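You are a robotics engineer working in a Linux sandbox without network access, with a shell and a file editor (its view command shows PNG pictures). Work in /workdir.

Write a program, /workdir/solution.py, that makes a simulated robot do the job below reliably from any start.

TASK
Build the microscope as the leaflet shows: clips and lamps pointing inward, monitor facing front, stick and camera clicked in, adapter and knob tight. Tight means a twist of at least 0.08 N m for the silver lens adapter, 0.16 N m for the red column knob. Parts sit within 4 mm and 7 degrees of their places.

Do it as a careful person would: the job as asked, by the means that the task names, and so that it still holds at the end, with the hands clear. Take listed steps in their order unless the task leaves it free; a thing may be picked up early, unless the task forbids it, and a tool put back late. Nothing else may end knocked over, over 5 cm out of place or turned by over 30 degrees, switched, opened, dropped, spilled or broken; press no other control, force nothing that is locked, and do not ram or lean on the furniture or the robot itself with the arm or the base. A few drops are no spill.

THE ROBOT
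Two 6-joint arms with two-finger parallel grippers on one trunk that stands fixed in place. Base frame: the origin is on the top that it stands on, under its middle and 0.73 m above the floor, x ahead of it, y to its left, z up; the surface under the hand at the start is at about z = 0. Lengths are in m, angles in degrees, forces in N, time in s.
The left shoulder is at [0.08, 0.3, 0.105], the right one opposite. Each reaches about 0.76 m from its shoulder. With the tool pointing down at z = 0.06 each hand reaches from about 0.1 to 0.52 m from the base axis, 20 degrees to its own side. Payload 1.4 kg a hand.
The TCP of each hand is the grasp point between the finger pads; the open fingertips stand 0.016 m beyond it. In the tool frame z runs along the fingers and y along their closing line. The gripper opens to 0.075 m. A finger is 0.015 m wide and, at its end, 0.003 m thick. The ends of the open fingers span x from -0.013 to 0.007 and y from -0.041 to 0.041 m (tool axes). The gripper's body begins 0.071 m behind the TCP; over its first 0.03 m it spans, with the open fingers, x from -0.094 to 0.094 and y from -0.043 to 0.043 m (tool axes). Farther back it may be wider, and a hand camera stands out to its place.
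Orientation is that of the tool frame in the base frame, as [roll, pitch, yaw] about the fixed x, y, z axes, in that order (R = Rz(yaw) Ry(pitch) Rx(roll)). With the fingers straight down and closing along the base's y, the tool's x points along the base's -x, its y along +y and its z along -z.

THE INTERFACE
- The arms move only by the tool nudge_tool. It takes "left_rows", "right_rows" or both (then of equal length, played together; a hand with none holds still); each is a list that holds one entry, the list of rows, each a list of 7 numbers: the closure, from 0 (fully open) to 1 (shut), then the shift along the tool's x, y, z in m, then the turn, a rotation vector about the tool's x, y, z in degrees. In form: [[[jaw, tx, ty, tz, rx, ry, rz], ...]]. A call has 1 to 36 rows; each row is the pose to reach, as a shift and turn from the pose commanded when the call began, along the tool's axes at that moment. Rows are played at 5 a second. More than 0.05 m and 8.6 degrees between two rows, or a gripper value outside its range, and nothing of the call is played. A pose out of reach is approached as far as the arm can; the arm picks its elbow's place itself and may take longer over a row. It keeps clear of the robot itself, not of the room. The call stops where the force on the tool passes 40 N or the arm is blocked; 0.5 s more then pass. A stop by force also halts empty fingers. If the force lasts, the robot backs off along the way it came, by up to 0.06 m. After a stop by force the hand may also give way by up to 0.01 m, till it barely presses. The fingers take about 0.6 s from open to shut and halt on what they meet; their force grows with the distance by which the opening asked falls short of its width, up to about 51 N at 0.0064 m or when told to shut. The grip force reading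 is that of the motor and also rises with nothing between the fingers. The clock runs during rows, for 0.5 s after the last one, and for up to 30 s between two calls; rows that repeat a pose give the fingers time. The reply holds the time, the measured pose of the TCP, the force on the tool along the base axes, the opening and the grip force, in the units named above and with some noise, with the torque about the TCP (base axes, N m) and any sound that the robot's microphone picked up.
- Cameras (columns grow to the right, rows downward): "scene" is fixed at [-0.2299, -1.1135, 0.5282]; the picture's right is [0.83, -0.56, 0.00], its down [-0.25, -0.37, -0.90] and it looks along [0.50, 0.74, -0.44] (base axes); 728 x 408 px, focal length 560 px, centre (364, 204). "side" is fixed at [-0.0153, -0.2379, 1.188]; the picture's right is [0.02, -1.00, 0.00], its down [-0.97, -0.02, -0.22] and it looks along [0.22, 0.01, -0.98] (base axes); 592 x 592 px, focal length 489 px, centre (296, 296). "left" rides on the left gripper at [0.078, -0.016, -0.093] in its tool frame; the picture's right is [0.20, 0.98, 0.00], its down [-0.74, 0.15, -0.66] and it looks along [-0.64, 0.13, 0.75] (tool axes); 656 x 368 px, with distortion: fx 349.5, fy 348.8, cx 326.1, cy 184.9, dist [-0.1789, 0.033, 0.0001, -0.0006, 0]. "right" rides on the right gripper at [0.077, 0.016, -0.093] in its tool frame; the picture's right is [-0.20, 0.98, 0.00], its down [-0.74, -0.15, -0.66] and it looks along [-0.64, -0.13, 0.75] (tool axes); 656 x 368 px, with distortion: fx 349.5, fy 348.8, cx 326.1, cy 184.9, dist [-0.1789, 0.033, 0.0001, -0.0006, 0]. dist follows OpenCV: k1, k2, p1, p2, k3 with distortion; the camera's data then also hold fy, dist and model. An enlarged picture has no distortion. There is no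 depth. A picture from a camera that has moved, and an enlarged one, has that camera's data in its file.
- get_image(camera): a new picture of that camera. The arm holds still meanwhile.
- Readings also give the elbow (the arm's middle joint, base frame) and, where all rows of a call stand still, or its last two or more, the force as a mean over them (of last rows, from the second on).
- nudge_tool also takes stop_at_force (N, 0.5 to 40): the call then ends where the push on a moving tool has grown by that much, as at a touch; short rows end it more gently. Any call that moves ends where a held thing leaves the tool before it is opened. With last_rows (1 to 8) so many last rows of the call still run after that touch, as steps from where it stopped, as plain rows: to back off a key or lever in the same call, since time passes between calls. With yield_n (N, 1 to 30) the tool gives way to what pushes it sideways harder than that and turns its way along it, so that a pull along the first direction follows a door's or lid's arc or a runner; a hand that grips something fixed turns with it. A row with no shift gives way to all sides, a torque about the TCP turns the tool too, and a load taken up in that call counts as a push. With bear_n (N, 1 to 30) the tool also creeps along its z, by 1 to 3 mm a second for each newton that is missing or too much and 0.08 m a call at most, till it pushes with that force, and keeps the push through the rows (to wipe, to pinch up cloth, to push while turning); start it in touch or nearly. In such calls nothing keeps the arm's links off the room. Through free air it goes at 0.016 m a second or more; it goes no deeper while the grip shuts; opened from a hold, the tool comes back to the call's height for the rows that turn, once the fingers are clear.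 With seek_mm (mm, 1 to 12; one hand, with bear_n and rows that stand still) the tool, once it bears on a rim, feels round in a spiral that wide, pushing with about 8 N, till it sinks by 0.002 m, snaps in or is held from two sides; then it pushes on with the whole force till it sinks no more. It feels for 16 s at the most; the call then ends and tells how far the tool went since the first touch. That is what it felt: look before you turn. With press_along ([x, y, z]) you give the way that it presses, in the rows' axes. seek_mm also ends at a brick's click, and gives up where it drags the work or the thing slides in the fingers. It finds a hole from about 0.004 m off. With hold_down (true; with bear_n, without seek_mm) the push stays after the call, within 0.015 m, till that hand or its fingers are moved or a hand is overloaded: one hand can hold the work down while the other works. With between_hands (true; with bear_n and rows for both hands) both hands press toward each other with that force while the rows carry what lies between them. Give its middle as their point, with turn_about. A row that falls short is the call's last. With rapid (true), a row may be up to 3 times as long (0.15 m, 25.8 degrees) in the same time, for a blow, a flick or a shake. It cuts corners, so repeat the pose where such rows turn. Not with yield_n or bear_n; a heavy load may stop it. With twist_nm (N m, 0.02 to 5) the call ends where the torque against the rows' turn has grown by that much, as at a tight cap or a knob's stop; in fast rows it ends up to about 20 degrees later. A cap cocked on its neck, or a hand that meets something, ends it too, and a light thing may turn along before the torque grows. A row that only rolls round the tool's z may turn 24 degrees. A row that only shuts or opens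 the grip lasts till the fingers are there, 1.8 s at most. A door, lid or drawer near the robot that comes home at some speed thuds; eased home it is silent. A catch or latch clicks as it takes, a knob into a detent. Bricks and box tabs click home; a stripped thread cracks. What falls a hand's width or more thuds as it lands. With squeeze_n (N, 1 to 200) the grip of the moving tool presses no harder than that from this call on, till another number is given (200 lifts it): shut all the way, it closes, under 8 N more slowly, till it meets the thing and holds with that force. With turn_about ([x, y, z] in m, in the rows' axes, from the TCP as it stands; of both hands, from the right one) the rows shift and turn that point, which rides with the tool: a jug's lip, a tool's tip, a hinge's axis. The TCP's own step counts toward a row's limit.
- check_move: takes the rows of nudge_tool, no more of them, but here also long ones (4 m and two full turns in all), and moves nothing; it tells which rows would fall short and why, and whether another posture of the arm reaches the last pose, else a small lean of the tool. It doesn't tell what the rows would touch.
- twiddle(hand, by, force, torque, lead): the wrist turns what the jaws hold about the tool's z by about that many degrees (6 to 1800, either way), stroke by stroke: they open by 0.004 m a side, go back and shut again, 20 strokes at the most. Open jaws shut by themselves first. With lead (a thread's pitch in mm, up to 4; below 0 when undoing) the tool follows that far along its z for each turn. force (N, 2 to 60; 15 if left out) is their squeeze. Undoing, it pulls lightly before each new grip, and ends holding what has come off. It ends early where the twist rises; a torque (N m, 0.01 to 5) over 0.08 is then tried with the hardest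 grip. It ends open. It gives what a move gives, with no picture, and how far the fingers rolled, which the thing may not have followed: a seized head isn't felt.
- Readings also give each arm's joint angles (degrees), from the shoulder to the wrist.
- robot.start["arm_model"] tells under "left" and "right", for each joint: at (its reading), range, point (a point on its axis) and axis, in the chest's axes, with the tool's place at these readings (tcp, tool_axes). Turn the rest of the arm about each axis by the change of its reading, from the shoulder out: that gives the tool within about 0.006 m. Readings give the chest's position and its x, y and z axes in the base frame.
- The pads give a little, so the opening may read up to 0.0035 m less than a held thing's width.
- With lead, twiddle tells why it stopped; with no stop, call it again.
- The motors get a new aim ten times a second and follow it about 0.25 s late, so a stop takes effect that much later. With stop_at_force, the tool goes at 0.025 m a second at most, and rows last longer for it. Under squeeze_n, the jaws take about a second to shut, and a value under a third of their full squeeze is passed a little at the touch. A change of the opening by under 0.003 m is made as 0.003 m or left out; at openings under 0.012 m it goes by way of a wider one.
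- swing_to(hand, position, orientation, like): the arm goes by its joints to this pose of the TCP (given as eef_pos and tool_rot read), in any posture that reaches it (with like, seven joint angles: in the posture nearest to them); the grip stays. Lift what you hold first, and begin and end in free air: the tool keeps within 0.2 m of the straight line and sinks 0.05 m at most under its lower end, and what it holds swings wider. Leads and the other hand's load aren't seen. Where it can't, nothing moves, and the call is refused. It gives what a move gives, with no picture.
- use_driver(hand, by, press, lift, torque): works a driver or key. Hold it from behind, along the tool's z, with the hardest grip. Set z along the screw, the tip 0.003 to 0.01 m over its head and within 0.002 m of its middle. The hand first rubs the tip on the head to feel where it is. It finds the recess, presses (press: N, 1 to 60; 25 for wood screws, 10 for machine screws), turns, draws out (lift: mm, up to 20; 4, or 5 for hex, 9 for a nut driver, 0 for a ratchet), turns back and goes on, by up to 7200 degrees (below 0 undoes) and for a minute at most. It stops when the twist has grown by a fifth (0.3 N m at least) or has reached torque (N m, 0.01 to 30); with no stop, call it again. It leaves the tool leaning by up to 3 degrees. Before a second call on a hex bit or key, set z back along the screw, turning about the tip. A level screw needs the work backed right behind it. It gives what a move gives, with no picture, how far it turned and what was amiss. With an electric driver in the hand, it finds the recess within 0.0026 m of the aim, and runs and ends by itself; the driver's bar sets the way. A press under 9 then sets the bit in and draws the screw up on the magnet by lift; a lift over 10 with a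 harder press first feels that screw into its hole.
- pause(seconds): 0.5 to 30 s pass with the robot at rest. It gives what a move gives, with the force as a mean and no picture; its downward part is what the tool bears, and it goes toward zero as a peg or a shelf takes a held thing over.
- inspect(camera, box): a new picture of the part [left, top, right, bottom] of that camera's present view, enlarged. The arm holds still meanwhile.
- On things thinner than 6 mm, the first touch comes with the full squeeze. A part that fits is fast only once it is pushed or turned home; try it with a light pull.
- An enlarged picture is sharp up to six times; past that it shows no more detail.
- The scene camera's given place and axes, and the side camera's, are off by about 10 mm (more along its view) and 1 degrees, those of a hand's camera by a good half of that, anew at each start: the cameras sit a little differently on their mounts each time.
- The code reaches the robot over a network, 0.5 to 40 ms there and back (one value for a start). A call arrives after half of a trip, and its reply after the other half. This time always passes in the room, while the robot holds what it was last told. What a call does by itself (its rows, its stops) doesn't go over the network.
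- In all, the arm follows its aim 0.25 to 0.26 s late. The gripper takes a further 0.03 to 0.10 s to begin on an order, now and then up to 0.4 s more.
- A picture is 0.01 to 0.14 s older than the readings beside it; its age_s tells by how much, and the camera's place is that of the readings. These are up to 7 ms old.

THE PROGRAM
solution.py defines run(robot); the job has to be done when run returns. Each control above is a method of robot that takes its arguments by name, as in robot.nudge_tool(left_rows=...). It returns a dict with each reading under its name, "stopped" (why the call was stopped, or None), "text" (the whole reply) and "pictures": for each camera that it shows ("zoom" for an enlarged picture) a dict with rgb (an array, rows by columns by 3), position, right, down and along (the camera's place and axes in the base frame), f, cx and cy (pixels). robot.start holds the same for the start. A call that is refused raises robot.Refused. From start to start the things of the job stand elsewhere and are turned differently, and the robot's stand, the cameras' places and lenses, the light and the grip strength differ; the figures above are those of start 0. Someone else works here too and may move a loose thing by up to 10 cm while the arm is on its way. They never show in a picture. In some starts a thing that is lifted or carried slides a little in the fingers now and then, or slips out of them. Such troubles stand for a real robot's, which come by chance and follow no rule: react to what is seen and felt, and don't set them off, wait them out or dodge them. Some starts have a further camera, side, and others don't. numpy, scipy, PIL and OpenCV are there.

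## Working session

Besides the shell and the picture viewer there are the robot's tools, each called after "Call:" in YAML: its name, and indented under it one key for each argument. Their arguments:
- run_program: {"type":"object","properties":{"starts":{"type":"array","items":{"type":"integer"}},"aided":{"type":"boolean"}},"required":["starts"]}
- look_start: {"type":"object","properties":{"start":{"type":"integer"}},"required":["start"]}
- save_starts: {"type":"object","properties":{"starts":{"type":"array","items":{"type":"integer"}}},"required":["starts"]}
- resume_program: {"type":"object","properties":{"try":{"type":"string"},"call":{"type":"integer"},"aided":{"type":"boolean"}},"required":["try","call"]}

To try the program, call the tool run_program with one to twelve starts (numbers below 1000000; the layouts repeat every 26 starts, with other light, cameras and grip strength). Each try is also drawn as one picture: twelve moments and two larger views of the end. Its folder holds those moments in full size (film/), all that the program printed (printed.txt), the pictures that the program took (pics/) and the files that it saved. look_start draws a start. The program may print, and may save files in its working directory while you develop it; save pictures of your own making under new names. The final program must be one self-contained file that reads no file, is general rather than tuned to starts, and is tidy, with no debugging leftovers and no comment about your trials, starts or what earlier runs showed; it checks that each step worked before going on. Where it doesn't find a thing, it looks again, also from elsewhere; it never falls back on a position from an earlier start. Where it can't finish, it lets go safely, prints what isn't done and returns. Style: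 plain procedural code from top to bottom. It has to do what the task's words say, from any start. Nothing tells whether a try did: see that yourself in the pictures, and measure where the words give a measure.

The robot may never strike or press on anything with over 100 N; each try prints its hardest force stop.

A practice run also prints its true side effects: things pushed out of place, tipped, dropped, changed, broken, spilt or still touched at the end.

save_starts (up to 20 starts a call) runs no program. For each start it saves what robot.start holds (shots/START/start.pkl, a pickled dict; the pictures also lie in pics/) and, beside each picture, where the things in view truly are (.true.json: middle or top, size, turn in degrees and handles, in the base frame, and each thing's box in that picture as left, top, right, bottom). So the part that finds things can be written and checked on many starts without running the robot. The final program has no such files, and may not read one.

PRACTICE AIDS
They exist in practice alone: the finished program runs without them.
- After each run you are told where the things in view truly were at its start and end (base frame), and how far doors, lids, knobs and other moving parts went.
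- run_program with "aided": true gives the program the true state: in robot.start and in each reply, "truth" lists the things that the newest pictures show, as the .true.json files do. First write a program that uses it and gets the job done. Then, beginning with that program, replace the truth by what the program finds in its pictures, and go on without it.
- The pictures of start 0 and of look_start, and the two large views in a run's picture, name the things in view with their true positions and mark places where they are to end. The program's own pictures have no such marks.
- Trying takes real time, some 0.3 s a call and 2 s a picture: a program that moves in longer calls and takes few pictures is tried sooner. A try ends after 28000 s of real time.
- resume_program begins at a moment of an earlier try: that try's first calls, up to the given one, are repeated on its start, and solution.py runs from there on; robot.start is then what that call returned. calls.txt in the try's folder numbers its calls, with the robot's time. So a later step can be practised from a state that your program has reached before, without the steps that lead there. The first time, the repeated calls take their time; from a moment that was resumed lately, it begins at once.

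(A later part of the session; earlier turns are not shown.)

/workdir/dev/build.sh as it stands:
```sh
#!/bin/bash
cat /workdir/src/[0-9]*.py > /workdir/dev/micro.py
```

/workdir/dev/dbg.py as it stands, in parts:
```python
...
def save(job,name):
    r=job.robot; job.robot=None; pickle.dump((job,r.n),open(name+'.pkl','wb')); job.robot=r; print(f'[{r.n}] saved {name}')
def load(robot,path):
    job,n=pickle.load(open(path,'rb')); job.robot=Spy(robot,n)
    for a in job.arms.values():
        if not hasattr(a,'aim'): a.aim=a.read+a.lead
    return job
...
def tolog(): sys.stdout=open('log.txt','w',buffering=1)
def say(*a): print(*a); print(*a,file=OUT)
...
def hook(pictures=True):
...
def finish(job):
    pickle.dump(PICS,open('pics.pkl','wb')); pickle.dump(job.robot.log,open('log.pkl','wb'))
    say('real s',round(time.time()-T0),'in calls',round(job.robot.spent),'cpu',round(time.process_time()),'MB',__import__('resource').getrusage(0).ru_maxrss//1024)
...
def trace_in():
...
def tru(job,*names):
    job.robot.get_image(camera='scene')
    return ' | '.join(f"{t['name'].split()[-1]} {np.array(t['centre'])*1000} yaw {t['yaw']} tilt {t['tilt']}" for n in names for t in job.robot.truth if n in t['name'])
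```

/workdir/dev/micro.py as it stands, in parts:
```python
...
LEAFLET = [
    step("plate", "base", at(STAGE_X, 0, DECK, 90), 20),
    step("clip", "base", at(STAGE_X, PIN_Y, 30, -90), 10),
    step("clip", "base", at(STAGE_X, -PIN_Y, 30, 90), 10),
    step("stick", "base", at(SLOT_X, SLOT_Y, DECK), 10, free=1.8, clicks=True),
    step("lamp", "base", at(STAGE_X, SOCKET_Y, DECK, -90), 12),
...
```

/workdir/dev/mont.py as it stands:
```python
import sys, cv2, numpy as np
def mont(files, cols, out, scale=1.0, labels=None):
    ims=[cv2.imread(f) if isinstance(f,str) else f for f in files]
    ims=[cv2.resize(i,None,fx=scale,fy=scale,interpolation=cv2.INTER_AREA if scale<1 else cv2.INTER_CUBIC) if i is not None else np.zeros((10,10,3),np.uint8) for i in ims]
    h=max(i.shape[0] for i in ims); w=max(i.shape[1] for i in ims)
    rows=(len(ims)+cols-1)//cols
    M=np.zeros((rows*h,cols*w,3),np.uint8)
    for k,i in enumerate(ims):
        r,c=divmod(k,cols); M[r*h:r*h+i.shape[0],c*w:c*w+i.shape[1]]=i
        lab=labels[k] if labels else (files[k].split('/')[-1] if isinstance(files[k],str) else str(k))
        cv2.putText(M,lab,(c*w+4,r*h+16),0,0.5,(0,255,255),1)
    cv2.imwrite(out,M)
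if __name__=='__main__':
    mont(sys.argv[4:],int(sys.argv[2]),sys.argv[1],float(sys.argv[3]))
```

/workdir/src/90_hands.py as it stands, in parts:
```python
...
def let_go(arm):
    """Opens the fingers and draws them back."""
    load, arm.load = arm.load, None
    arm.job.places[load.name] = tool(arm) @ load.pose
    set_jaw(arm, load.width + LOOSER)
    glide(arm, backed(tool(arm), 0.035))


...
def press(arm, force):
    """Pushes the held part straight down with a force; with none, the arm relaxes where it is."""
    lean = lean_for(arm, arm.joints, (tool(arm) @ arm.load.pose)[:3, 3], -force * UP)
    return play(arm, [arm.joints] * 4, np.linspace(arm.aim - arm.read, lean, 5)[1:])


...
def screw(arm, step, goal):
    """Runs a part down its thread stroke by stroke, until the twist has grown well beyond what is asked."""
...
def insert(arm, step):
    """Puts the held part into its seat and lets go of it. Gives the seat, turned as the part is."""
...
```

```bash
cd /workdir; cat src/90_hands.py src/95_build.py; cat dev/dbg.py
```

```text
# ---------------------------------------------------------------------------------------------------
# Taking parts, passing them on and putting them down
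# ---------------------------------------------------------------------------------------------------

def doubt(arm, guess, shift, turn):
    """Covariance of a pose from its own deviations and from those of the camera that looks at it."""
    return spread(shift, turn) + spread(1.5, 0.35, inv(guess) @ camera_pose(arm, arm.joints))


def sight(arm, name, guess, cover):
    """The pose of a thing in a new picture, and the share of its edges met."""
    return measure(photograph(arm, apply(guess, shape_of(name).corners)), name, guess, cover)[:2]


def backed(T, distance):
    return T @ pose(-distance * UP)


def come_in(arm, name, place, grip, width, shift, turn):
    """Brings the open hand round a part, looking at it on the way."""
    def aim(back):
        return backed(above_floor(place @ grip, apply(place, shape_of(name).corners)[:, 2].min()), back)

    set_jaw(arm, width + WIDER)
    joints = joints_for(arm, np.array([aim(back) for back in (0.1, 0.07, 0.035)]))
    usable = joint_room(arm, joints) > 0
    usable[usable] = room_at(arm, joints[usable]) > 4 * MM
    travel(arm, joints[0 if usable.all() else 1 if usable[1:].all() else 2])
    for back in (0.035, 0):
        place, score = sight(arm, name, place, doubt(arm, place, shift, turn))
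        if score < 0.3:
            raise Trouble(f"the {name} is not where it was")
        glide(arm, aim(back), within=None if back else 1.2)


def close_on(arm, name, grip, width):
    set_jaw(arm, 0)
    if not width - 4.5 < arm.opening < width + 2:
        raise Trouble(f"the {name} is not between the fingers")
    arm.load = SimpleNamespace(name=name, grip=grip, width=width, pose=inv(grip))
    see_load(arm)


def see_load(arm):
    """Finds how the part sits in the fingers. It can only slide along their faces."""
    load = arm.load
    if arm.opening < load.width - 4.5:
        raise Trouble(f"the {load.name} slipped out")
    guess = from_vector(to_vector(load.pose @ load.grip) * (1, 0, 1, 0, 1, 0)) @ inv(load.grip)
    pic = photograph(arm, apply(tool(arm) @ guess, 1.15 * shape_of(load.name).corners))
    fits = [measure(pic, load.name, tool(arm) @ guess, spread((slide, 0.4, slide), (0.4, turn, 0.4), inv(guess) @ pose(PAD)))
            for slide, turn in ((2.5, 3), (5, 12))]
    T, score, _ = fits[fits[1][1] > 1.2 * fits[0][1]]
    if score < 0.25:
        raise Trouble(f"the {load.name} is not seen in the fingers")
    load.pose = inv(tool(arm)) @ T
    arm.job.places[load.name] = T


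def let_go(arm):
    """Opens the fingers and draws them back."""
    load, arm.load = arm.load, None
    arm.job.places[load.name] = tool(arm) @ load.pose
    set_jaw(arm, load.width + LOOSER)
    glide(arm, backed(tool(arm), 0.035))


def take(job, name, plan):
    arm = plan.arm
    make_room(arm)
    come_in(arm, name, plan.place, plan.grip, plan.width, (3, 3, 1), (0.3, 0.3, 3))
    close_on(arm, name, plan.grip, plan.width)
    job.taken.append(name)
    glide(arm, raised(tool(arm), 0.03), step=0.005)
    see_load(arm)


def hand_over(giver, receiver):
    name, taker = giver.load.name, receiver.arm
    travel(giver, joints_for(giver, receiver.place @ inv(giver.load.pose)))
    see_load(giver)
    come_in(taker, name, giver.job.places[name], receiver.grip, receiver.width, 2.5, 1)
    close_on(taker, name, receiver.grip, receiver.width)
    let_go(giver)
    see_load(taker)
    park(giver)


def press(arm, force):
    """Pushes the held part straight down with a force; with none, the arm relaxes where it is."""
    lean = lean_for(arm, arm.joints, (tool(arm) @ arm.load.pose)[:3, 3], -force * UP)
    return play(arm, [arm.joints] * 4, np.linspace(arm.aim - arm.read, lean, 5)[1:])


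def put_down(arm, rest):
    travel(arm, joints_for(arm, raised(rest, 0.03) @ inv(arm.load.pose)))
    see_load(arm)
    glide(arm, raised(rest, 3 * MM) @ inv(arm.load.pose))
    press(arm, 3)
    press(arm, 0)
    let_go(arm)


# ---------------------------------------------------------------------------------------------------
# Putting parts in
# ---------------------------------------------------------------------------------------------------

def see_seat(arm, parent, seat):
    """The seat's pose as the hand's camera finds it from here."""
    guess = arm.job.places[parent]
    near = apply(guess @ seat, 0.08 * np.array(list(product((-1, 1), repeat=3))))
    pic = photograph(arm, np.vstack([near, apply(guess, shape_of(parent).corners)]))
    T, score, _ = measure(pic, parent, guess, doubt(arm, guess, 0.5, 0.1 if parent == "base" else 0.7))
    return (T if score > 0.3 else guess) @ seat


def line_up(arm, parent, seat, height):
    """Holds the part at a height over its seat, correcting by sight. Gives the seat's pose."""
    for _ in range(4):
        see_load(arm)
        goal = see_seat(arm, parent, seat)
        aim = raised(goal, height) @ inv(arm.load.pose)
        miss = to_vector(inv(raised(goal, height)) @ tool(arm) @ arm.load.pose)
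        if np.linalg.norm(miss * [1, 1, 0.5, 0.06, 0.06, 0.06]) < 2.5 * MM:
            break
        glide(arm, aim, within=1.2)
    return goal


def height_over(arm, goal):
    return (inv(goal) @ tool(arm) @ arm.load.pose)[2, 3]


def wipe(arm, goal, reach, push):
    """Wipes the part to and fro over its seat under a light push, each time in another direction, so that it drops in."""
    count = np.arange(1, 19)
    angles = arm.job.rng.uniform(0, np.pi) + count * np.pi / len(count)
    ways = np.sin(count * np.pi / 3)[:, None] * np.c_[np.cos(angles), np.sin(angles), 0 * angles]
    places = raised(goal, height_over(arm, goal)) @ pose(reach * ways, np.outer(np.sin(1.3 * count), DEG * UP))
    path = joints_for(arm, places @ inv(arm.load.pose))
    play(arm, path, lean_for(arm, path, places[0, :3, 3], 1.2 * ways - push * UP))


def best_turn(arm, goal, depth, stroke):
    """The turn of the held part in its seat that suits the arm best."""
    turns = symmetries(arm.load.name)
    costs = strain_at_goal(arm, goal @ turns, inv(arm.load.pose)[None], np.array([arm.load.width]), depth, stroke, obstacles(arm))
    return turns[costs[:, 0].argmin()]


def move_to_height(arm, goal, height, **options):
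    """Moves the part straight up or down to a height over its seat."""
    return play(arm, straight_line(arm, raised(tool(arm), height - height_over(arm, goal)), 0.004), **options)


def engage(arm, step, goal, leeway):
    """Feels for the seat with the part's end. Tells whether it has dropped in."""
    play(arm, straight_line(arm, raised(goal, step.depth - 2 * MM) @ inv(arm.load.pose), 0.002))
    for reach in (2, 2.7, 3.4):
        wipe(arm, goal, reach * MM, 2.5)
        press(arm, 6)
        if height_over(arm, goal) < step.depth - step.free + leeway:
            return True
        press(arm, 1)
    return False


def slide_home(arm, goal):
    """Lowers the part until it rests on its seat, working it free where it sticks. Tells whether it got there."""
    for _ in range(4):
        move_to_height(arm, goal, -1.5 * MM, stop_at_force=12)
        press(arm, 4)
        if height_over(arm, goal) < 2 * MM:
            return True
        wipe(arm, goal, 1.5 * MM, 4)
    return False


def click_in(arm):
    """Pushes harder and harder until a click is heard, unless the part skids away. Tells whether it clicked."""
    start = tool(arm)
    for force in range(10, 35, 4):
        if press(arm, force).get("heard"):
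            return True
        if np.linalg.norm((tool(arm) - start)[:2, 3]) > (3 + 0.3 * force) * MM:
            break
    return False


def stroke_range(arm, joints_at):
    """The widest stretch of turns, round the present one, that the arm has room for."""
    yaws = np.arange(-75, 76, 5)
    joints = joints_at(yaws)
    good = joint_room(arm, joints) > 3 * DEG
    good[good] = clearance(arm, joints[good], arm.load.width + LOOSER, obstacles(arm)) > 3 * MM
    blocked = np.r_[-80, yaws[~good], 80]
    return blocked[blocked > 0].min() - 5, blocked[blocked < 0].max() + 5


def twist_of(reply, arm, axis):
    """The clockwise twist that the hand puts on a part."""
    lever = (tool(arm) - axis)[:3, 3]
    return (reply[arm.hand + "_wrist_torque"] + np.cross(lever, reply[arm.hand + "_contact_force"])) @ axis[:3, 2]


def screw(arm, step, goal):
    """Runs a part down its thread stroke by stroke, until the twist has grown well beyond what is asked."""
    whole, asked, push = step.thread
    grip, start = inv(arm.load.pose), (inv(goal) @ tool(arm) @ arm.load.pose)[:3, 3]
    yaw, turned, running, tight = 0, 0, [], 0

    def joints_at(yaws):
        place = start * (1, 1, max(0, 1 - turned / whole))
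        return joints_for(arm, goal @ pose(place, np.outer(yaws, DEG * UP)) @ grip)

    first, last = stroke_range(arm, joints_at)
    while turned < 1.7 * whole:
        if yaw <= last:
            press(arm, 0)
            set_jaw(arm, arm.load.width + LOOSER)
            play_freely(arm, joints_at(np.linspace(yaw, first, 15)))
            set_jaw(arm, 0)
            yaw = first
        late = turned > 0.75 * whole
        slice_ = min(yaw - last, 8 if late else 40)
        path = joints_at(np.linspace(yaw, yaw - slice_, 2 + slice_ // 5)[1:])
        reply = play(arm, path, lean_for(arm, path, goal[:3, 3], -UP * (push if late else 3)))
        yaw, turned, twist = yaw - slice_, turned + slice_, twist_of(reply, arm, goal)
        grown = running and twist - np.median(running) > 1.3 * asked
        tight = tight + 1 if grown else 0
        if tight == 3:
            return True
        if not late:
            running.append(twist)
    return False


def insert(arm, step):
    """Puts the held part into its seat and lets go of it. Gives the seat, turned as the part is."""
    parent = arm.job.places[step.parent]
    seat = step.seat @ best_turn(arm, parent @ step.seat, step.depth, step.stroke)
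    travel(arm, joints_for(arm, raised(parent @ seat, step.depth + 5 * MM) @ inv(arm.load.pose)))
    for attempt in range(6):
        goal = line_up(arm, step.parent, seat, step.depth + 3 * MM)
        home = engage(arm, step, goal, 0.3 * MM * attempt)
        home = home and (screw(arm, step, goal) if step.thread else click_in(arm) if step.clicks else slide_home(arm, goal))
        press(arm, 0)
        if home:
            let_go(arm)
            return seat
        move_to_height(arm, goal, step.depth + 5 * MM, stop_at_force=12)
    raise Trouble(f"the {arm.load.name} does not go in")
# ---------------------------------------------------------------------------------------------------
# The build
# ---------------------------------------------------------------------------------------------------

def fetch(job, step):
    """Gets a part of this kind into a hand that can put it in. Gives that arm."""
    kind, goal, depth, stroke = step.kind, job.places[step.parent] @ step.seat, step.depth, step.stroke
    for _ in range(4):
        names = [name for name in job.places if kind_of(name) == kind and name not in job.done]
        plan, name = min(((plan_moves(job, name, goal, depth, stroke), name) for name in names), key=lambda p: p[0].cost)
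        if np.isinf(plan.cost):
            break
        try:
            take(job, name, plan)
        except Trouble as trouble:
            print(trouble)
            rise(plan.arm, 0.2)
            find_again(job, name)
            continue
        if plan.rest is not None:
            put_down(plan.arm, plan.rest)
        elif plan.receiver:
            hand_over(plan.arm, plan.receiver)
            return plan.receiver.arm
        else:
            return plan.arm
    raise Trouble(f"no grasp leads the {kind} to its seat")
"""dev helpers: logging hooks, drawing, state save/restore"""
import os; os.environ.setdefault('OPENBLAS_NUM_THREADS','1'); os.environ.setdefault('OMP_NUM_THREADS','1')
import sys,time,pickle,copy,traceback
sys.path.insert(0,'/workdir/dev')
import micro as m
from micro import *
from mont import mont
np.set_printoptions(precision=3,suppress=True,linewidth=170)
cv2.setNumThreads(1)
def vec(T): return (to_vector(T)*[1000,1000,1000,1/DEG,1/DEG,1/DEG]).round(2)
def draw(pic,items,scale=1.0,text=''):
    im=np.clip(pic.soft[...,::-1],0,255).astype(np.uint8); g=np.log(0.5)/np.log(max(0.1,min(0.5,im.mean()/255))); im=(255*(im/255.)**g).astype(np.uint8)
    im=cv2.resize(im,None,fx=scale,fy=scale,interpolation=cv2.INTER_CUBIC)
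    for S,T,others,col in items:
        P,n=visible_edges(pic,S,T,others)
        for x,y in (project(pic,apply(T,P))+0.5)*scale-0.5: cv2.circle(im,(int(x*8),int(y*8)),7,col,-1,cv2.LINE_AA,3)
    cv2.putText(im,text,(4,im.shape[0]-8),0,0.55,(255,0,255),2)
    return im
class Spy:
    def __init__(s,robot,n=0): s._r=robot; s.n=n; s.start=robot.start; s.Refused=robot.Refused; s.last=robot.start; s.truth=robot.start.get('truth'); s.spent=0; s.log=[]; s.zoom=None
    def __getattr__(s,k):
        f=getattr(s._r,k)
        def g(**kw):
            t=time.time(); r=f(**kw); s.spent+=time.time()-t; s.n+=1; s.last=r if k not in('inspect','get_image','check_move') else s.last
            if r.get('truth'): s.truth=r['truth']
            if 'zoom' in (r.get('pictures') or {}): s.zoom=r['pictures']['zoom']
            s.log.append((s.n,k,kw,{a:b for a,b in r.items() if a not in('pictures','arm_model')}))
            extra=[l for l in r.get('text','').split('\n') if l and not l.startswith(('time_s','left_','right_','chest','left joints allow','right joints allow')) and k!='inspect']
            if (r.get('stopped') or extra) and k!='get_image': print(f'   [{s.n}]',str(r.get('stopped') or '').replace('; the commanded pose is now the measured one',''),*extra)
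            return r
        return g
def save(job,name):
    r=job.robot; job.robot=None; pickle.dump((job,r.n),open(name+'.pkl','wb')); job.robot=r; print(f'[{r.n}] saved {name}')
def load(robot,path):
    job,n=pickle.load(open(path,'rb')); job.robot=Spy(robot,n)
    for a in job.arms.values():
        if not hasattr(a,'aim'): a.aim=a.read+a.lead
    return job
def slim(pic):
    p=copy.copy(pic); p.maps={}; p.soft=pic.soft.round().astype(np.uint8); p.hand=pic.arm.hand; p.arm=None; return p
PICS=[]; T0=time.time(); OUT=sys.stdout
def tolog(): sys.stdout=open('log.txt','w',buffering=1)
def say(*a): print(*a); print(*a,file=OUT)
def revive(run,state='surveyed'):
    job,n=pickle.load(open(f'/workdir/runs/{run}/{state}.pkl','rb')); P=pickle.load(open(f'/workdir/runs/{run}/pics.pkl','rb'))
    for p in P: p.soft=p.soft.astype(np.float32); p.arm=job.arms[p.hand]
    if len(job.calibration)<51:
        for a in job.arms.values(): a.stated=SimpleNamespace(foot=pose(SHOULDERS[a.hand]),mount=a.stated_mount); a.foot=a.stated.foot
        job.calibration=np.zeros(51); job.taken=[]
        for _ in range(3): calibrate(job)
        for p in P: p.pose=camera_pose(p.arm,true_joints(p.arm,p.read))
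    return job,P

def hook(pictures=True):
    os.makedirs('fits',exist_ok=True)
    fit0,photo0,measure0=m.fit,m.photograph,m.measure
    def photo(arm,points):
        pic=photo0(arm,points); pic.n=arm.job.robot.n; pic.truth=arm.job.robot.truth; pic.load=copy.copy(arm.load); pic.places=dict(arm.job.places); pic.mount=arm.mount; PICS.append(slim(pic)); return pic
    def meas(pic,name,guess,cover):
        T,score,info=measure0(pic,name,guess,cover); d=vec(inv(guess)@T)
        if not getattr(m,'QUIET',False):
            print(f'   [{pic.n}] {pic.arm.hand[0]} {name} {score:.2f} d={d.round(1)}',versus(pic.truth,name,T))
            if pictures:
                o=occluders(pic,name,T); cv2.imwrite(f'fits/{pic.n:04d}_{name.replace(" ","_")}.jpg',draw(pic,[(shape_of(name),inv(pic.pose)@T,o,(0,255,255))],1,f'{pic.n} {name} {score:.2f}'))
        return T,score,info
    m.photograph,m.measure=photo,meas
def finish(job):
    pickle.dump(PICS,open('pics.pkl','wb')); pickle.dump(job.robot.log,open('log.pkl','wb'))
    say('real s',round(time.time()-T0),'in calls',round(job.robot.spent),'cpu',round(time.process_time()),'MB',__import__('resource').getrusage(0).ru_maxrss//1024)
TRUE={'plate':('blue stage plate',0,(0,0,-5)),'clip':('stage clip',0,(-11.4,0,-7)),'long sleeve':('long column sleeve',0,(0,0,-39)),'short sleeve':('short column sleeve',0,(0,0,-23)),
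 'focus arm':('focus arm',90,(49.7,0,-14)),'bracket':('grey monitor bracket',0,(-64.5,0,-11)),'lamp':('spot lamp',0,(-10.5,0,-33)),'stick':('red memory stick',90,(0,0,-13)),
 'lens':('zoom lens',0,(0,0,-46)),'adapter':('silver lens adapter',0,(0,0,-12)),'camera':('blue camera',0,(0,0,-21)),'knob':('red column knob',0,(0,0,-9)),'monitor':('small monitor',90,(0,0,-40))}
def true_pose(truth,name,near):
    k=kind_of(name)
    if k not in TRUE or not truth: return None
    n,dy,off=TRUE[k]; c=[pose(t['centre'],(t['yaw']+dy)*DEG*UP)@at(*off) for t in truth if t['name']==n]
    return min(c,key=lambda T:np.linalg.norm(T[:3,3]-near[:3,3]),default=None)
def versus(truth,name,T):
    W=true_pose(truth,name,T)
    if W is None: return ''
    k=kind_of(name); sym=PARTS[k].turn; d=vec(pose(T[:3,3]-W[:3,3])@pose(turn=to_vector(T@inv(W))[3:]))
    yaw=(np.degrees(np.arctan2(T[1,0],T[0,0])-np.arctan2(W[1,0],W[0,0]))+sym/2)%sym-sym/2 if sym else 0
    return f'err={d[:3].round(1)} tilt={np.degrees(T[:2,2]).round(1)} yaw={yaw:.1f}'
def all_truth(P):
    out={}
    for p in P:
        for t in p.truth or []: out[(t['name'],round(t['centre'][0],2),round(t['centre'][1],2))]=t
    return list(out.values())
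def state(arm,tag=''):
    r=arm.job.robot.last; h=arm.hand
    print(f'   [{arm.job.robot.n}] {tag} {h[0]} tool',vec(tool(arm))[:3],'q',(arm.joints/DEG).round(0),'F',r[h+'_contact_force'],'M',r[h+'_wrist_torque'],'open',round(arm.opening,1),'t',r['time_s'])
def snap(job,tag,cam='scene',box=None):
    r=job.robot.inspect(camera=cam,box=box)['pictures']['zoom'] if box else job.robot.get_image(camera=cam)['pictures'][cam]
    cv2.imwrite(f'fits/{job.robot.n:04d}_{tag}.jpg',np.asarray(r['rgb'])[...,::-1])
def trace(*names):
    for n in names:
        def wrap(f,n=n):
            def g(*a,**k):
                t=time.time(); r=f(*a,**k); arm=next((x for x in a if hasattr(x,'hand')),None)
                if arm: state(arm,n)
                return r
            return g
        setattr(m,n,wrap(getattr(m,n)))
def words(p):
    tilt=lambda g:np.degrees(np.arctan2(g[2,0],-g[2,2]))
    return f'{p.cost:.2f} {p.arm.hand[0]}{-tilt(p.grip):+.0f}'+(f'>{p.receiver.arm.hand[0]}{-tilt(p.receiver.grip):+.0f}' if p.receiver else '')+('_' if p.rest is not None else '')
def steps(job,first,last):
    for i,step in list(enumerate(LEAFLET))[first:last]:
        print('=====',step.kind)
        arm=next((a for a in job.arms.values() if a.load),None) or m.fetch(job,step); name=arm.load.name
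        save(job,f'held{i}')
        seat=m.insert(arm,step); job.done.append(name); seat=seat@step.sag
        T,s=m.sight(arm,name,job.places[step.parent]@seat,spread(1.5,1)); say(job.robot.n,step.kind,'after',round(s,2),vec(inv(m.see_seat(arm,step.parent,seat))@T).round(1),versus(job.robot.truth,name,job.places[step.parent]@seat))
        job.places[name]=job.places[step.parent]@seat
        save(job,f'done{i}')
def rel(arm,goal): return vec(pose(-goal[:3,3])@tool(arm)@arm.load.pose@inv(pose(turn=to_vector(goal)[3:]))).round(1)
def trace_in():
    s0,h0,e0=m.wipe,m.move_to_height,m.engage
    def sw(arm,goal,*a,**k): s0(arm,goal,*a,**k); print(f'   [{arm.job.robot.n}] wiped',rel(arm,goal),arm.job.robot.last[arm.hand+'_contact_force'],'q',(arm.joints/DEG).round(0))
    def mh(arm,goal,h,**k): r=h0(arm,goal,h,**k); print(f'   [{arm.job.robot.n}] to {h/MM:.1f}',rel(arm,goal),arm.job.robot.last[arm.hand+'_contact_force']); return r
    def en(arm,step,goal,l): r=e0(arm,step,goal,l); print(f'   [{arm.job.robot.n}] engage {r}',rel(arm,raised(goal,step.depth))); return r
    m.wipe,m.move_to_height,m.engage=sw,mh,en
    p0=m.take
    def tk(job,name,plan): print('   plan',name,words(plan)); return p0(job,name,plan)
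    m.take=tk; trace('close_on'); pr0=m.press
    def pr(arm,f):
        r=pr0(arm,f)
        if f>6: state(arm,f'press {f}')
        return r
    m.press=pr
    w0=m.twist_of
    def tw(reply,arm,axis):
        v=w0(reply,arm,axis); print(f'   [{arm.job.robot.n}] twist {v:.3f}',rel(arm,axis),reply[arm.hand+'_contact_force'],*([tru(arm.job,arm.load.name)] if getattr(m,'TRU',0) else [])); return v
    m.twist_of=tw
def opening(job):
    for arm in job.arms.values(): rise(arm)
    for arm in job.arms.values():
        make_room(arm); find_mount(arm)
    find_base(job); say('base',vec(job.places['base']))
    m.QUIET=True; survey(job); m.QUIET=False
    truth=all_truth(PICS)
    for n,T in job.places.items(): print(n,vec(T),versus(truth,n,T))
    save(job,'surveyed')
def level_views(job,name,z,count=2,near=0.13,far=0.22,lo=62,hi=88):
    arm=job.arms['right']; target=job.places[name][:3,3]*(1,1,0)+z*MM*UP; set_jaw(arm,75); last=None
    around,slant,roll,distance,up,aside=job.rng.uniform((0,lo*DEG,0,near,8*DEG,-0.3),(2*np.pi,hi*DEG,2*np.pi,far,16*DEG,0.3),(40000,6)).T
    cam=(pose(target,np.outer(around,UP))@pose(turn=np.outer(slant,(0,1,0)))@pose(np.outer(distance,UP),np.outer(roll,UP))@FINGERS_DOWN@pose(turn=np.c_[-up,aside,0*up]))
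    q=joints_for(arm,cam@inv(arm.mount)); q=q[joint_room(arm,q)>4*DEG]; q=q[swing_is_safe(arm,q)][:2500]; q=q[room_at(arm,q)>0.012]
    if len(q)==0: return say('no view',name)
    eye=camera_pose(arm,q)[:,:3,3]; way=(eye-target)/np.linalg.norm(eye-target,axis=1)[:,None]; merit=-way[:,2]
    for i in range(len(q)):
        line=np.linspace(eye[i],target,25)
        for o,T in job.places.items():
            if o not in(name,'holder','stand','fixtures','monitor' if name=='stand' else '') and distances(apply(inv(T),line),shape_of(o).solids).min()<0.015: merit[i]-=1
    for k in range(count):
        b=merit.argmax(); travel(arm,q[b]); pic=m.photograph(arm,apply(job.places[name],1.15*shape_of(name).corners)); PICS[-1].what=name; merit-=np.maximum(0,1-np.linalg.norm(way-way[b],axis=1))
def tru(job,*names):
    job.robot.get_image(camera='scene')
    return ' | '.join(f"{t['name'].split()[-1]} {np.array(t['centre'])*1000} yaw {t['yaw']} tilt {t['tilt']}" for n in names for t in job.robot.truth if n in t['name'])
```

```bash
cd /workdir; cat > solution.py <<'E'
import sys; sys.path.insert(0,'/workdir/dev')
from dbg import *
def run(robot):
    hook(); tolog(); job=load(robot,'/workdir/runs/023_start0/engaged13.pkl')
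    try:
        trace_in(); m.TRU=1
        step=LEAFLET[13]; arm=job.arms['right']
        step.thread=(1050,0.16,4)
        say(m.screw(arm,step,job.goal)); say(tru(job,'knob','bracket'))
        m.press(arm,0); m.let_go(arm); job.done.append('knob'); job.places['knob']=job.places['base']@step.seat
        say(tru(job,'knob','bracket')); save(job,'done13')
    except Exception: traceback.print_exc(file=OUT)
    finish(job)
E
cd dev; sh build.sh; tail -30 /workdir/runs/023_start0/log.txt
```

```text
   [646] l bracket 0.54 d=[-0.2 -0.4 -0.1 -0.   0.4  0. ] err=[-1.4 -2.3  2.3] tilt=[ 0.2 -0.4] yaw=-0.2
   [646] l bracket 0.48 d=[-1.8  0.4 -1.   0.1 -6.6 -0. ] err=[-0.6 -0.8  1.4] tilt=[0.1 6.6] yaw=-0.2
   [647] l base 0.00 d=[-2.9 -0.7  0.3 -0.1  0.1  0.1] 
   [649] wiped [ 0.7 -0.   1.9  1.5  0.5 -0. ] [-3.1, 3.1, 0.1] q [ -59.   47.  -27. -101.   31.    3.]
   [650] engage True [ -0.6  -0.1 -16.7   2.1   0.7  -0.3]
   [651] to -1.5 [-0.2 -1.4  2.   1.3  0.4 -0.3] [-0.4, 1.7, 1.5]
   [656] l bracket 0.41 d=[-1.9  1.6  2.8 -0.3  0.2 -0.2] err=[2.6 1.5 5.8] tilt=[ 0.3 -0.2] yaw=-0.2
   [657] l base 0.29 d=[-0.   0.1  0.3 -0.  -0.  -0. ] 
656 bracket after 0.41 [-1.9  1.6  2.8 -0.3  0.2 -0.2] err=[ 1.  -0.4  3. ] tilt=[0. 0.] yaw=0.0
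[657] saved done12
   plan knob 0.04 r+30
   [662] r knob 0.55 d=[-0.5  1.  -2.   0.2  0.2 -0. ] err=[-2.   0.2 -2.1] tilt=[ 0.1 -0.2] yaw=0.0
   [664] r knob 0.56 d=[-0.6 -1.  -0.8 -0.   0.2  0. ] err=[-2.6 -0.8 -2.9] tilt=[ 0.4 -0.2] yaw=0.0
   [669] r knob 0.56 d=[ 0.2  1.1  1.2  0.1  0.  -0. ] err=[-1.9 -0.3 -2.6] tilt=[ 0.5 -0.2] yaw=0.0
   [669] r knob 0.56 d=[0.2 1.1 1.2 0.1 0.  0. ] err=[-1.9 -0.3 -2.5] tilt=[ 0.5 -0.2] yaw=0.0
   [669] close_on r tool [ 378.96 -617.21   14.74] q [-40.  31.   2. -53.  23.  46.] F [0.3, 0.2, 0.5] M [-0.04, -0.01, 0.0] open 30.7 t 1107.4
   [671] r knob 0.66 d=[ 0.5  0.2  0.  -0.1  0.1 -0. ] err=[-1.8 -0.2 -2. ] tilt=[ 1.2 -0.8] yaw=0.0
   [671] r knob 0.66 d=[ 0.5  0.2  0.  -0.1  0.1 -0. ] err=[-1.8 -0.2 -2. ] tilt=[ 1.2 -0.8] yaw=0.0
[671] saved held13
   [673] r knob 0.64 d=[ 0.2 -0.9 -0.   0.   0.1 -0. ] err=[ 0.7 -0.9 -0. ] tilt=[-0.3  0.7] yaw=0.0
   [673] r knob 0.64 d=[ 0.2 -1.  -0.   0.   0.1 -0. ] err=[ 0.7 -0.9 -0. ] tilt=[-0.3  0.7] yaw=0.0
   [674] r base 0.55 d=[ 0.5  0.   0.4  0.  -0.  -0. ] 
   [681] r knob 0.66 d=[ 0.2  0.3 -0.1 -0.   0.1 -0. ] err=[ 0.6 -0.2  0.4] tilt=[-0.1 -0.1] yaw=0.0
   [681] r knob 0.66 d=[ 0.2  0.3 -0.1 -0.   0.1 -0. ] err=[ 0.6 -0.2  0.5] tilt=[-0.1 -0.1] yaw=0.0
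   [682] r base 0.51 d=[ 0.2  0.3  0.2  0.  -0.   0. ] 
   [684] wiped [-0.6  0.2  9.8  0.2  0.5 -0.8] [0.3, -0.8, -1.5] q [ -7. -13.   8. -22. -11. -19.]
   [685] engage True [-0.2  0.3 -5.7  0.2  0.9 -1. ]
[-0.2  0.3  7.3  0.2  0.9 -1. ] knob [ 334. -320.  205.] yaw -10.0 tilt 0
[686] saved engaged13
real s 337 in calls 328 cpu 10 MB 217
```

Call:
resume_program:
  try: "023_start0"
  call: 686
  aided: true

```text
start 0: the program ran to its end; ended at 1458 s after 363 calls; force stops 0; side effects: none; picture: runs/024_start0/film.png
truly, at the start (base frame, m): blue stage plate middle [0.241, -0.112, 0.005], turned -90.0 degrees; stage clip middle [0.267, -0.005, 0.007], turned -101.0 degrees; spot lamp middle [0.328, -0.021, 0.051], turned -1.0 degrees; stage clip middle [0.163, -0.121, 0.007], turned -60.0 degrees; spot lamp middle [0.327, -0.081, 0.051], turned -1.0 degrees; long column sleeve middle [0.4, -0.169, 0.039], turned -115.0 degrees; short column sleeve middle [0.404, -0.058, 0.023], turned -120.0 degrees; focus arm middle [0.263, -0.52, 0.014], turned -96.0 degrees; zoom lens middle [0.191, -0.606, 0.046], turned -68.0 degrees; grey monitor bracket middle [0.483, -0.525, 0.011], turned -105.0 degrees; small monitor middle [0.437, -0.751, 0.045], turned -110.0 degrees; red memory stick middle [0.315, -0.139, 0.031], turned -91.0 degrees; silver lens adapter middle [0.248, -0.691, 0.012], turned -97.0 degrees; blue camera middle [0.295, -0.603, 0.021], turned -63.0 degrees; red column knob middle [0.381, -0.621, 0.009], turned -113.0 degrees; white dock middle [0.36, 0.295, 0.026], turned -90.0 degrees
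truly, at the end (base frame, m): blue stage plate middle [0.242, -0.32, 0.025], turned 90.0 degrees; stage clip middle [0.242, -0.353, 0.037], turned 90.0 degrees; spot lamp middle [0.241, -0.389, 0.053], turned 90.0 degrees; stage clip middle [0.242, -0.286, 0.037], turned -87.0 degrees; spot lamp middle [0.242, -0.251, 0.053], turned -90.0 degrees; long column sleeve middle [0.335, -0.32, 0.059], turned -90.0 degrees; short column sleeve middle [0.335, -0.32, 0.15], turned -90.0 degrees; focus arm middle [0.285, -0.32, 0.111], turned -90.0 degrees; zoom lens middle [0.241, -0.32, 0.112], turned 36.0 degrees; grey monitor bracket middle [0.334, -0.385, 0.181], turned -90.0 degrees; small monitor middle [0.437, -0.751, 0.045], turned -110.0 degrees; red memory stick middle [0.319, -0.258, 0.033], turned -90.0 degrees; silver lens adapter middle [0.24, -0.32, 0.164], turned 22.0 degrees; blue camera middle [0.239, -0.32, 0.189], turned 10.0 degrees; red column knob middle [0.335, -0.32, 0.199], turned 17.0 degrees; microscope base middle [0.267, -0.32, 0.101], turned -90.0 degrees
False
knob [ 335. -320.  199.] yaw 17.0 tilt 0 | bracket [ 332. -385.  183.] yaw -92.0 tilt 1
knob [ 335. -320.  199.] yaw 17.0 tilt 0 | bracket [ 334. -385.  181.] yaw -90.0 tilt 3
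real s 942 in calls 745 cpu 4 MB 109
```

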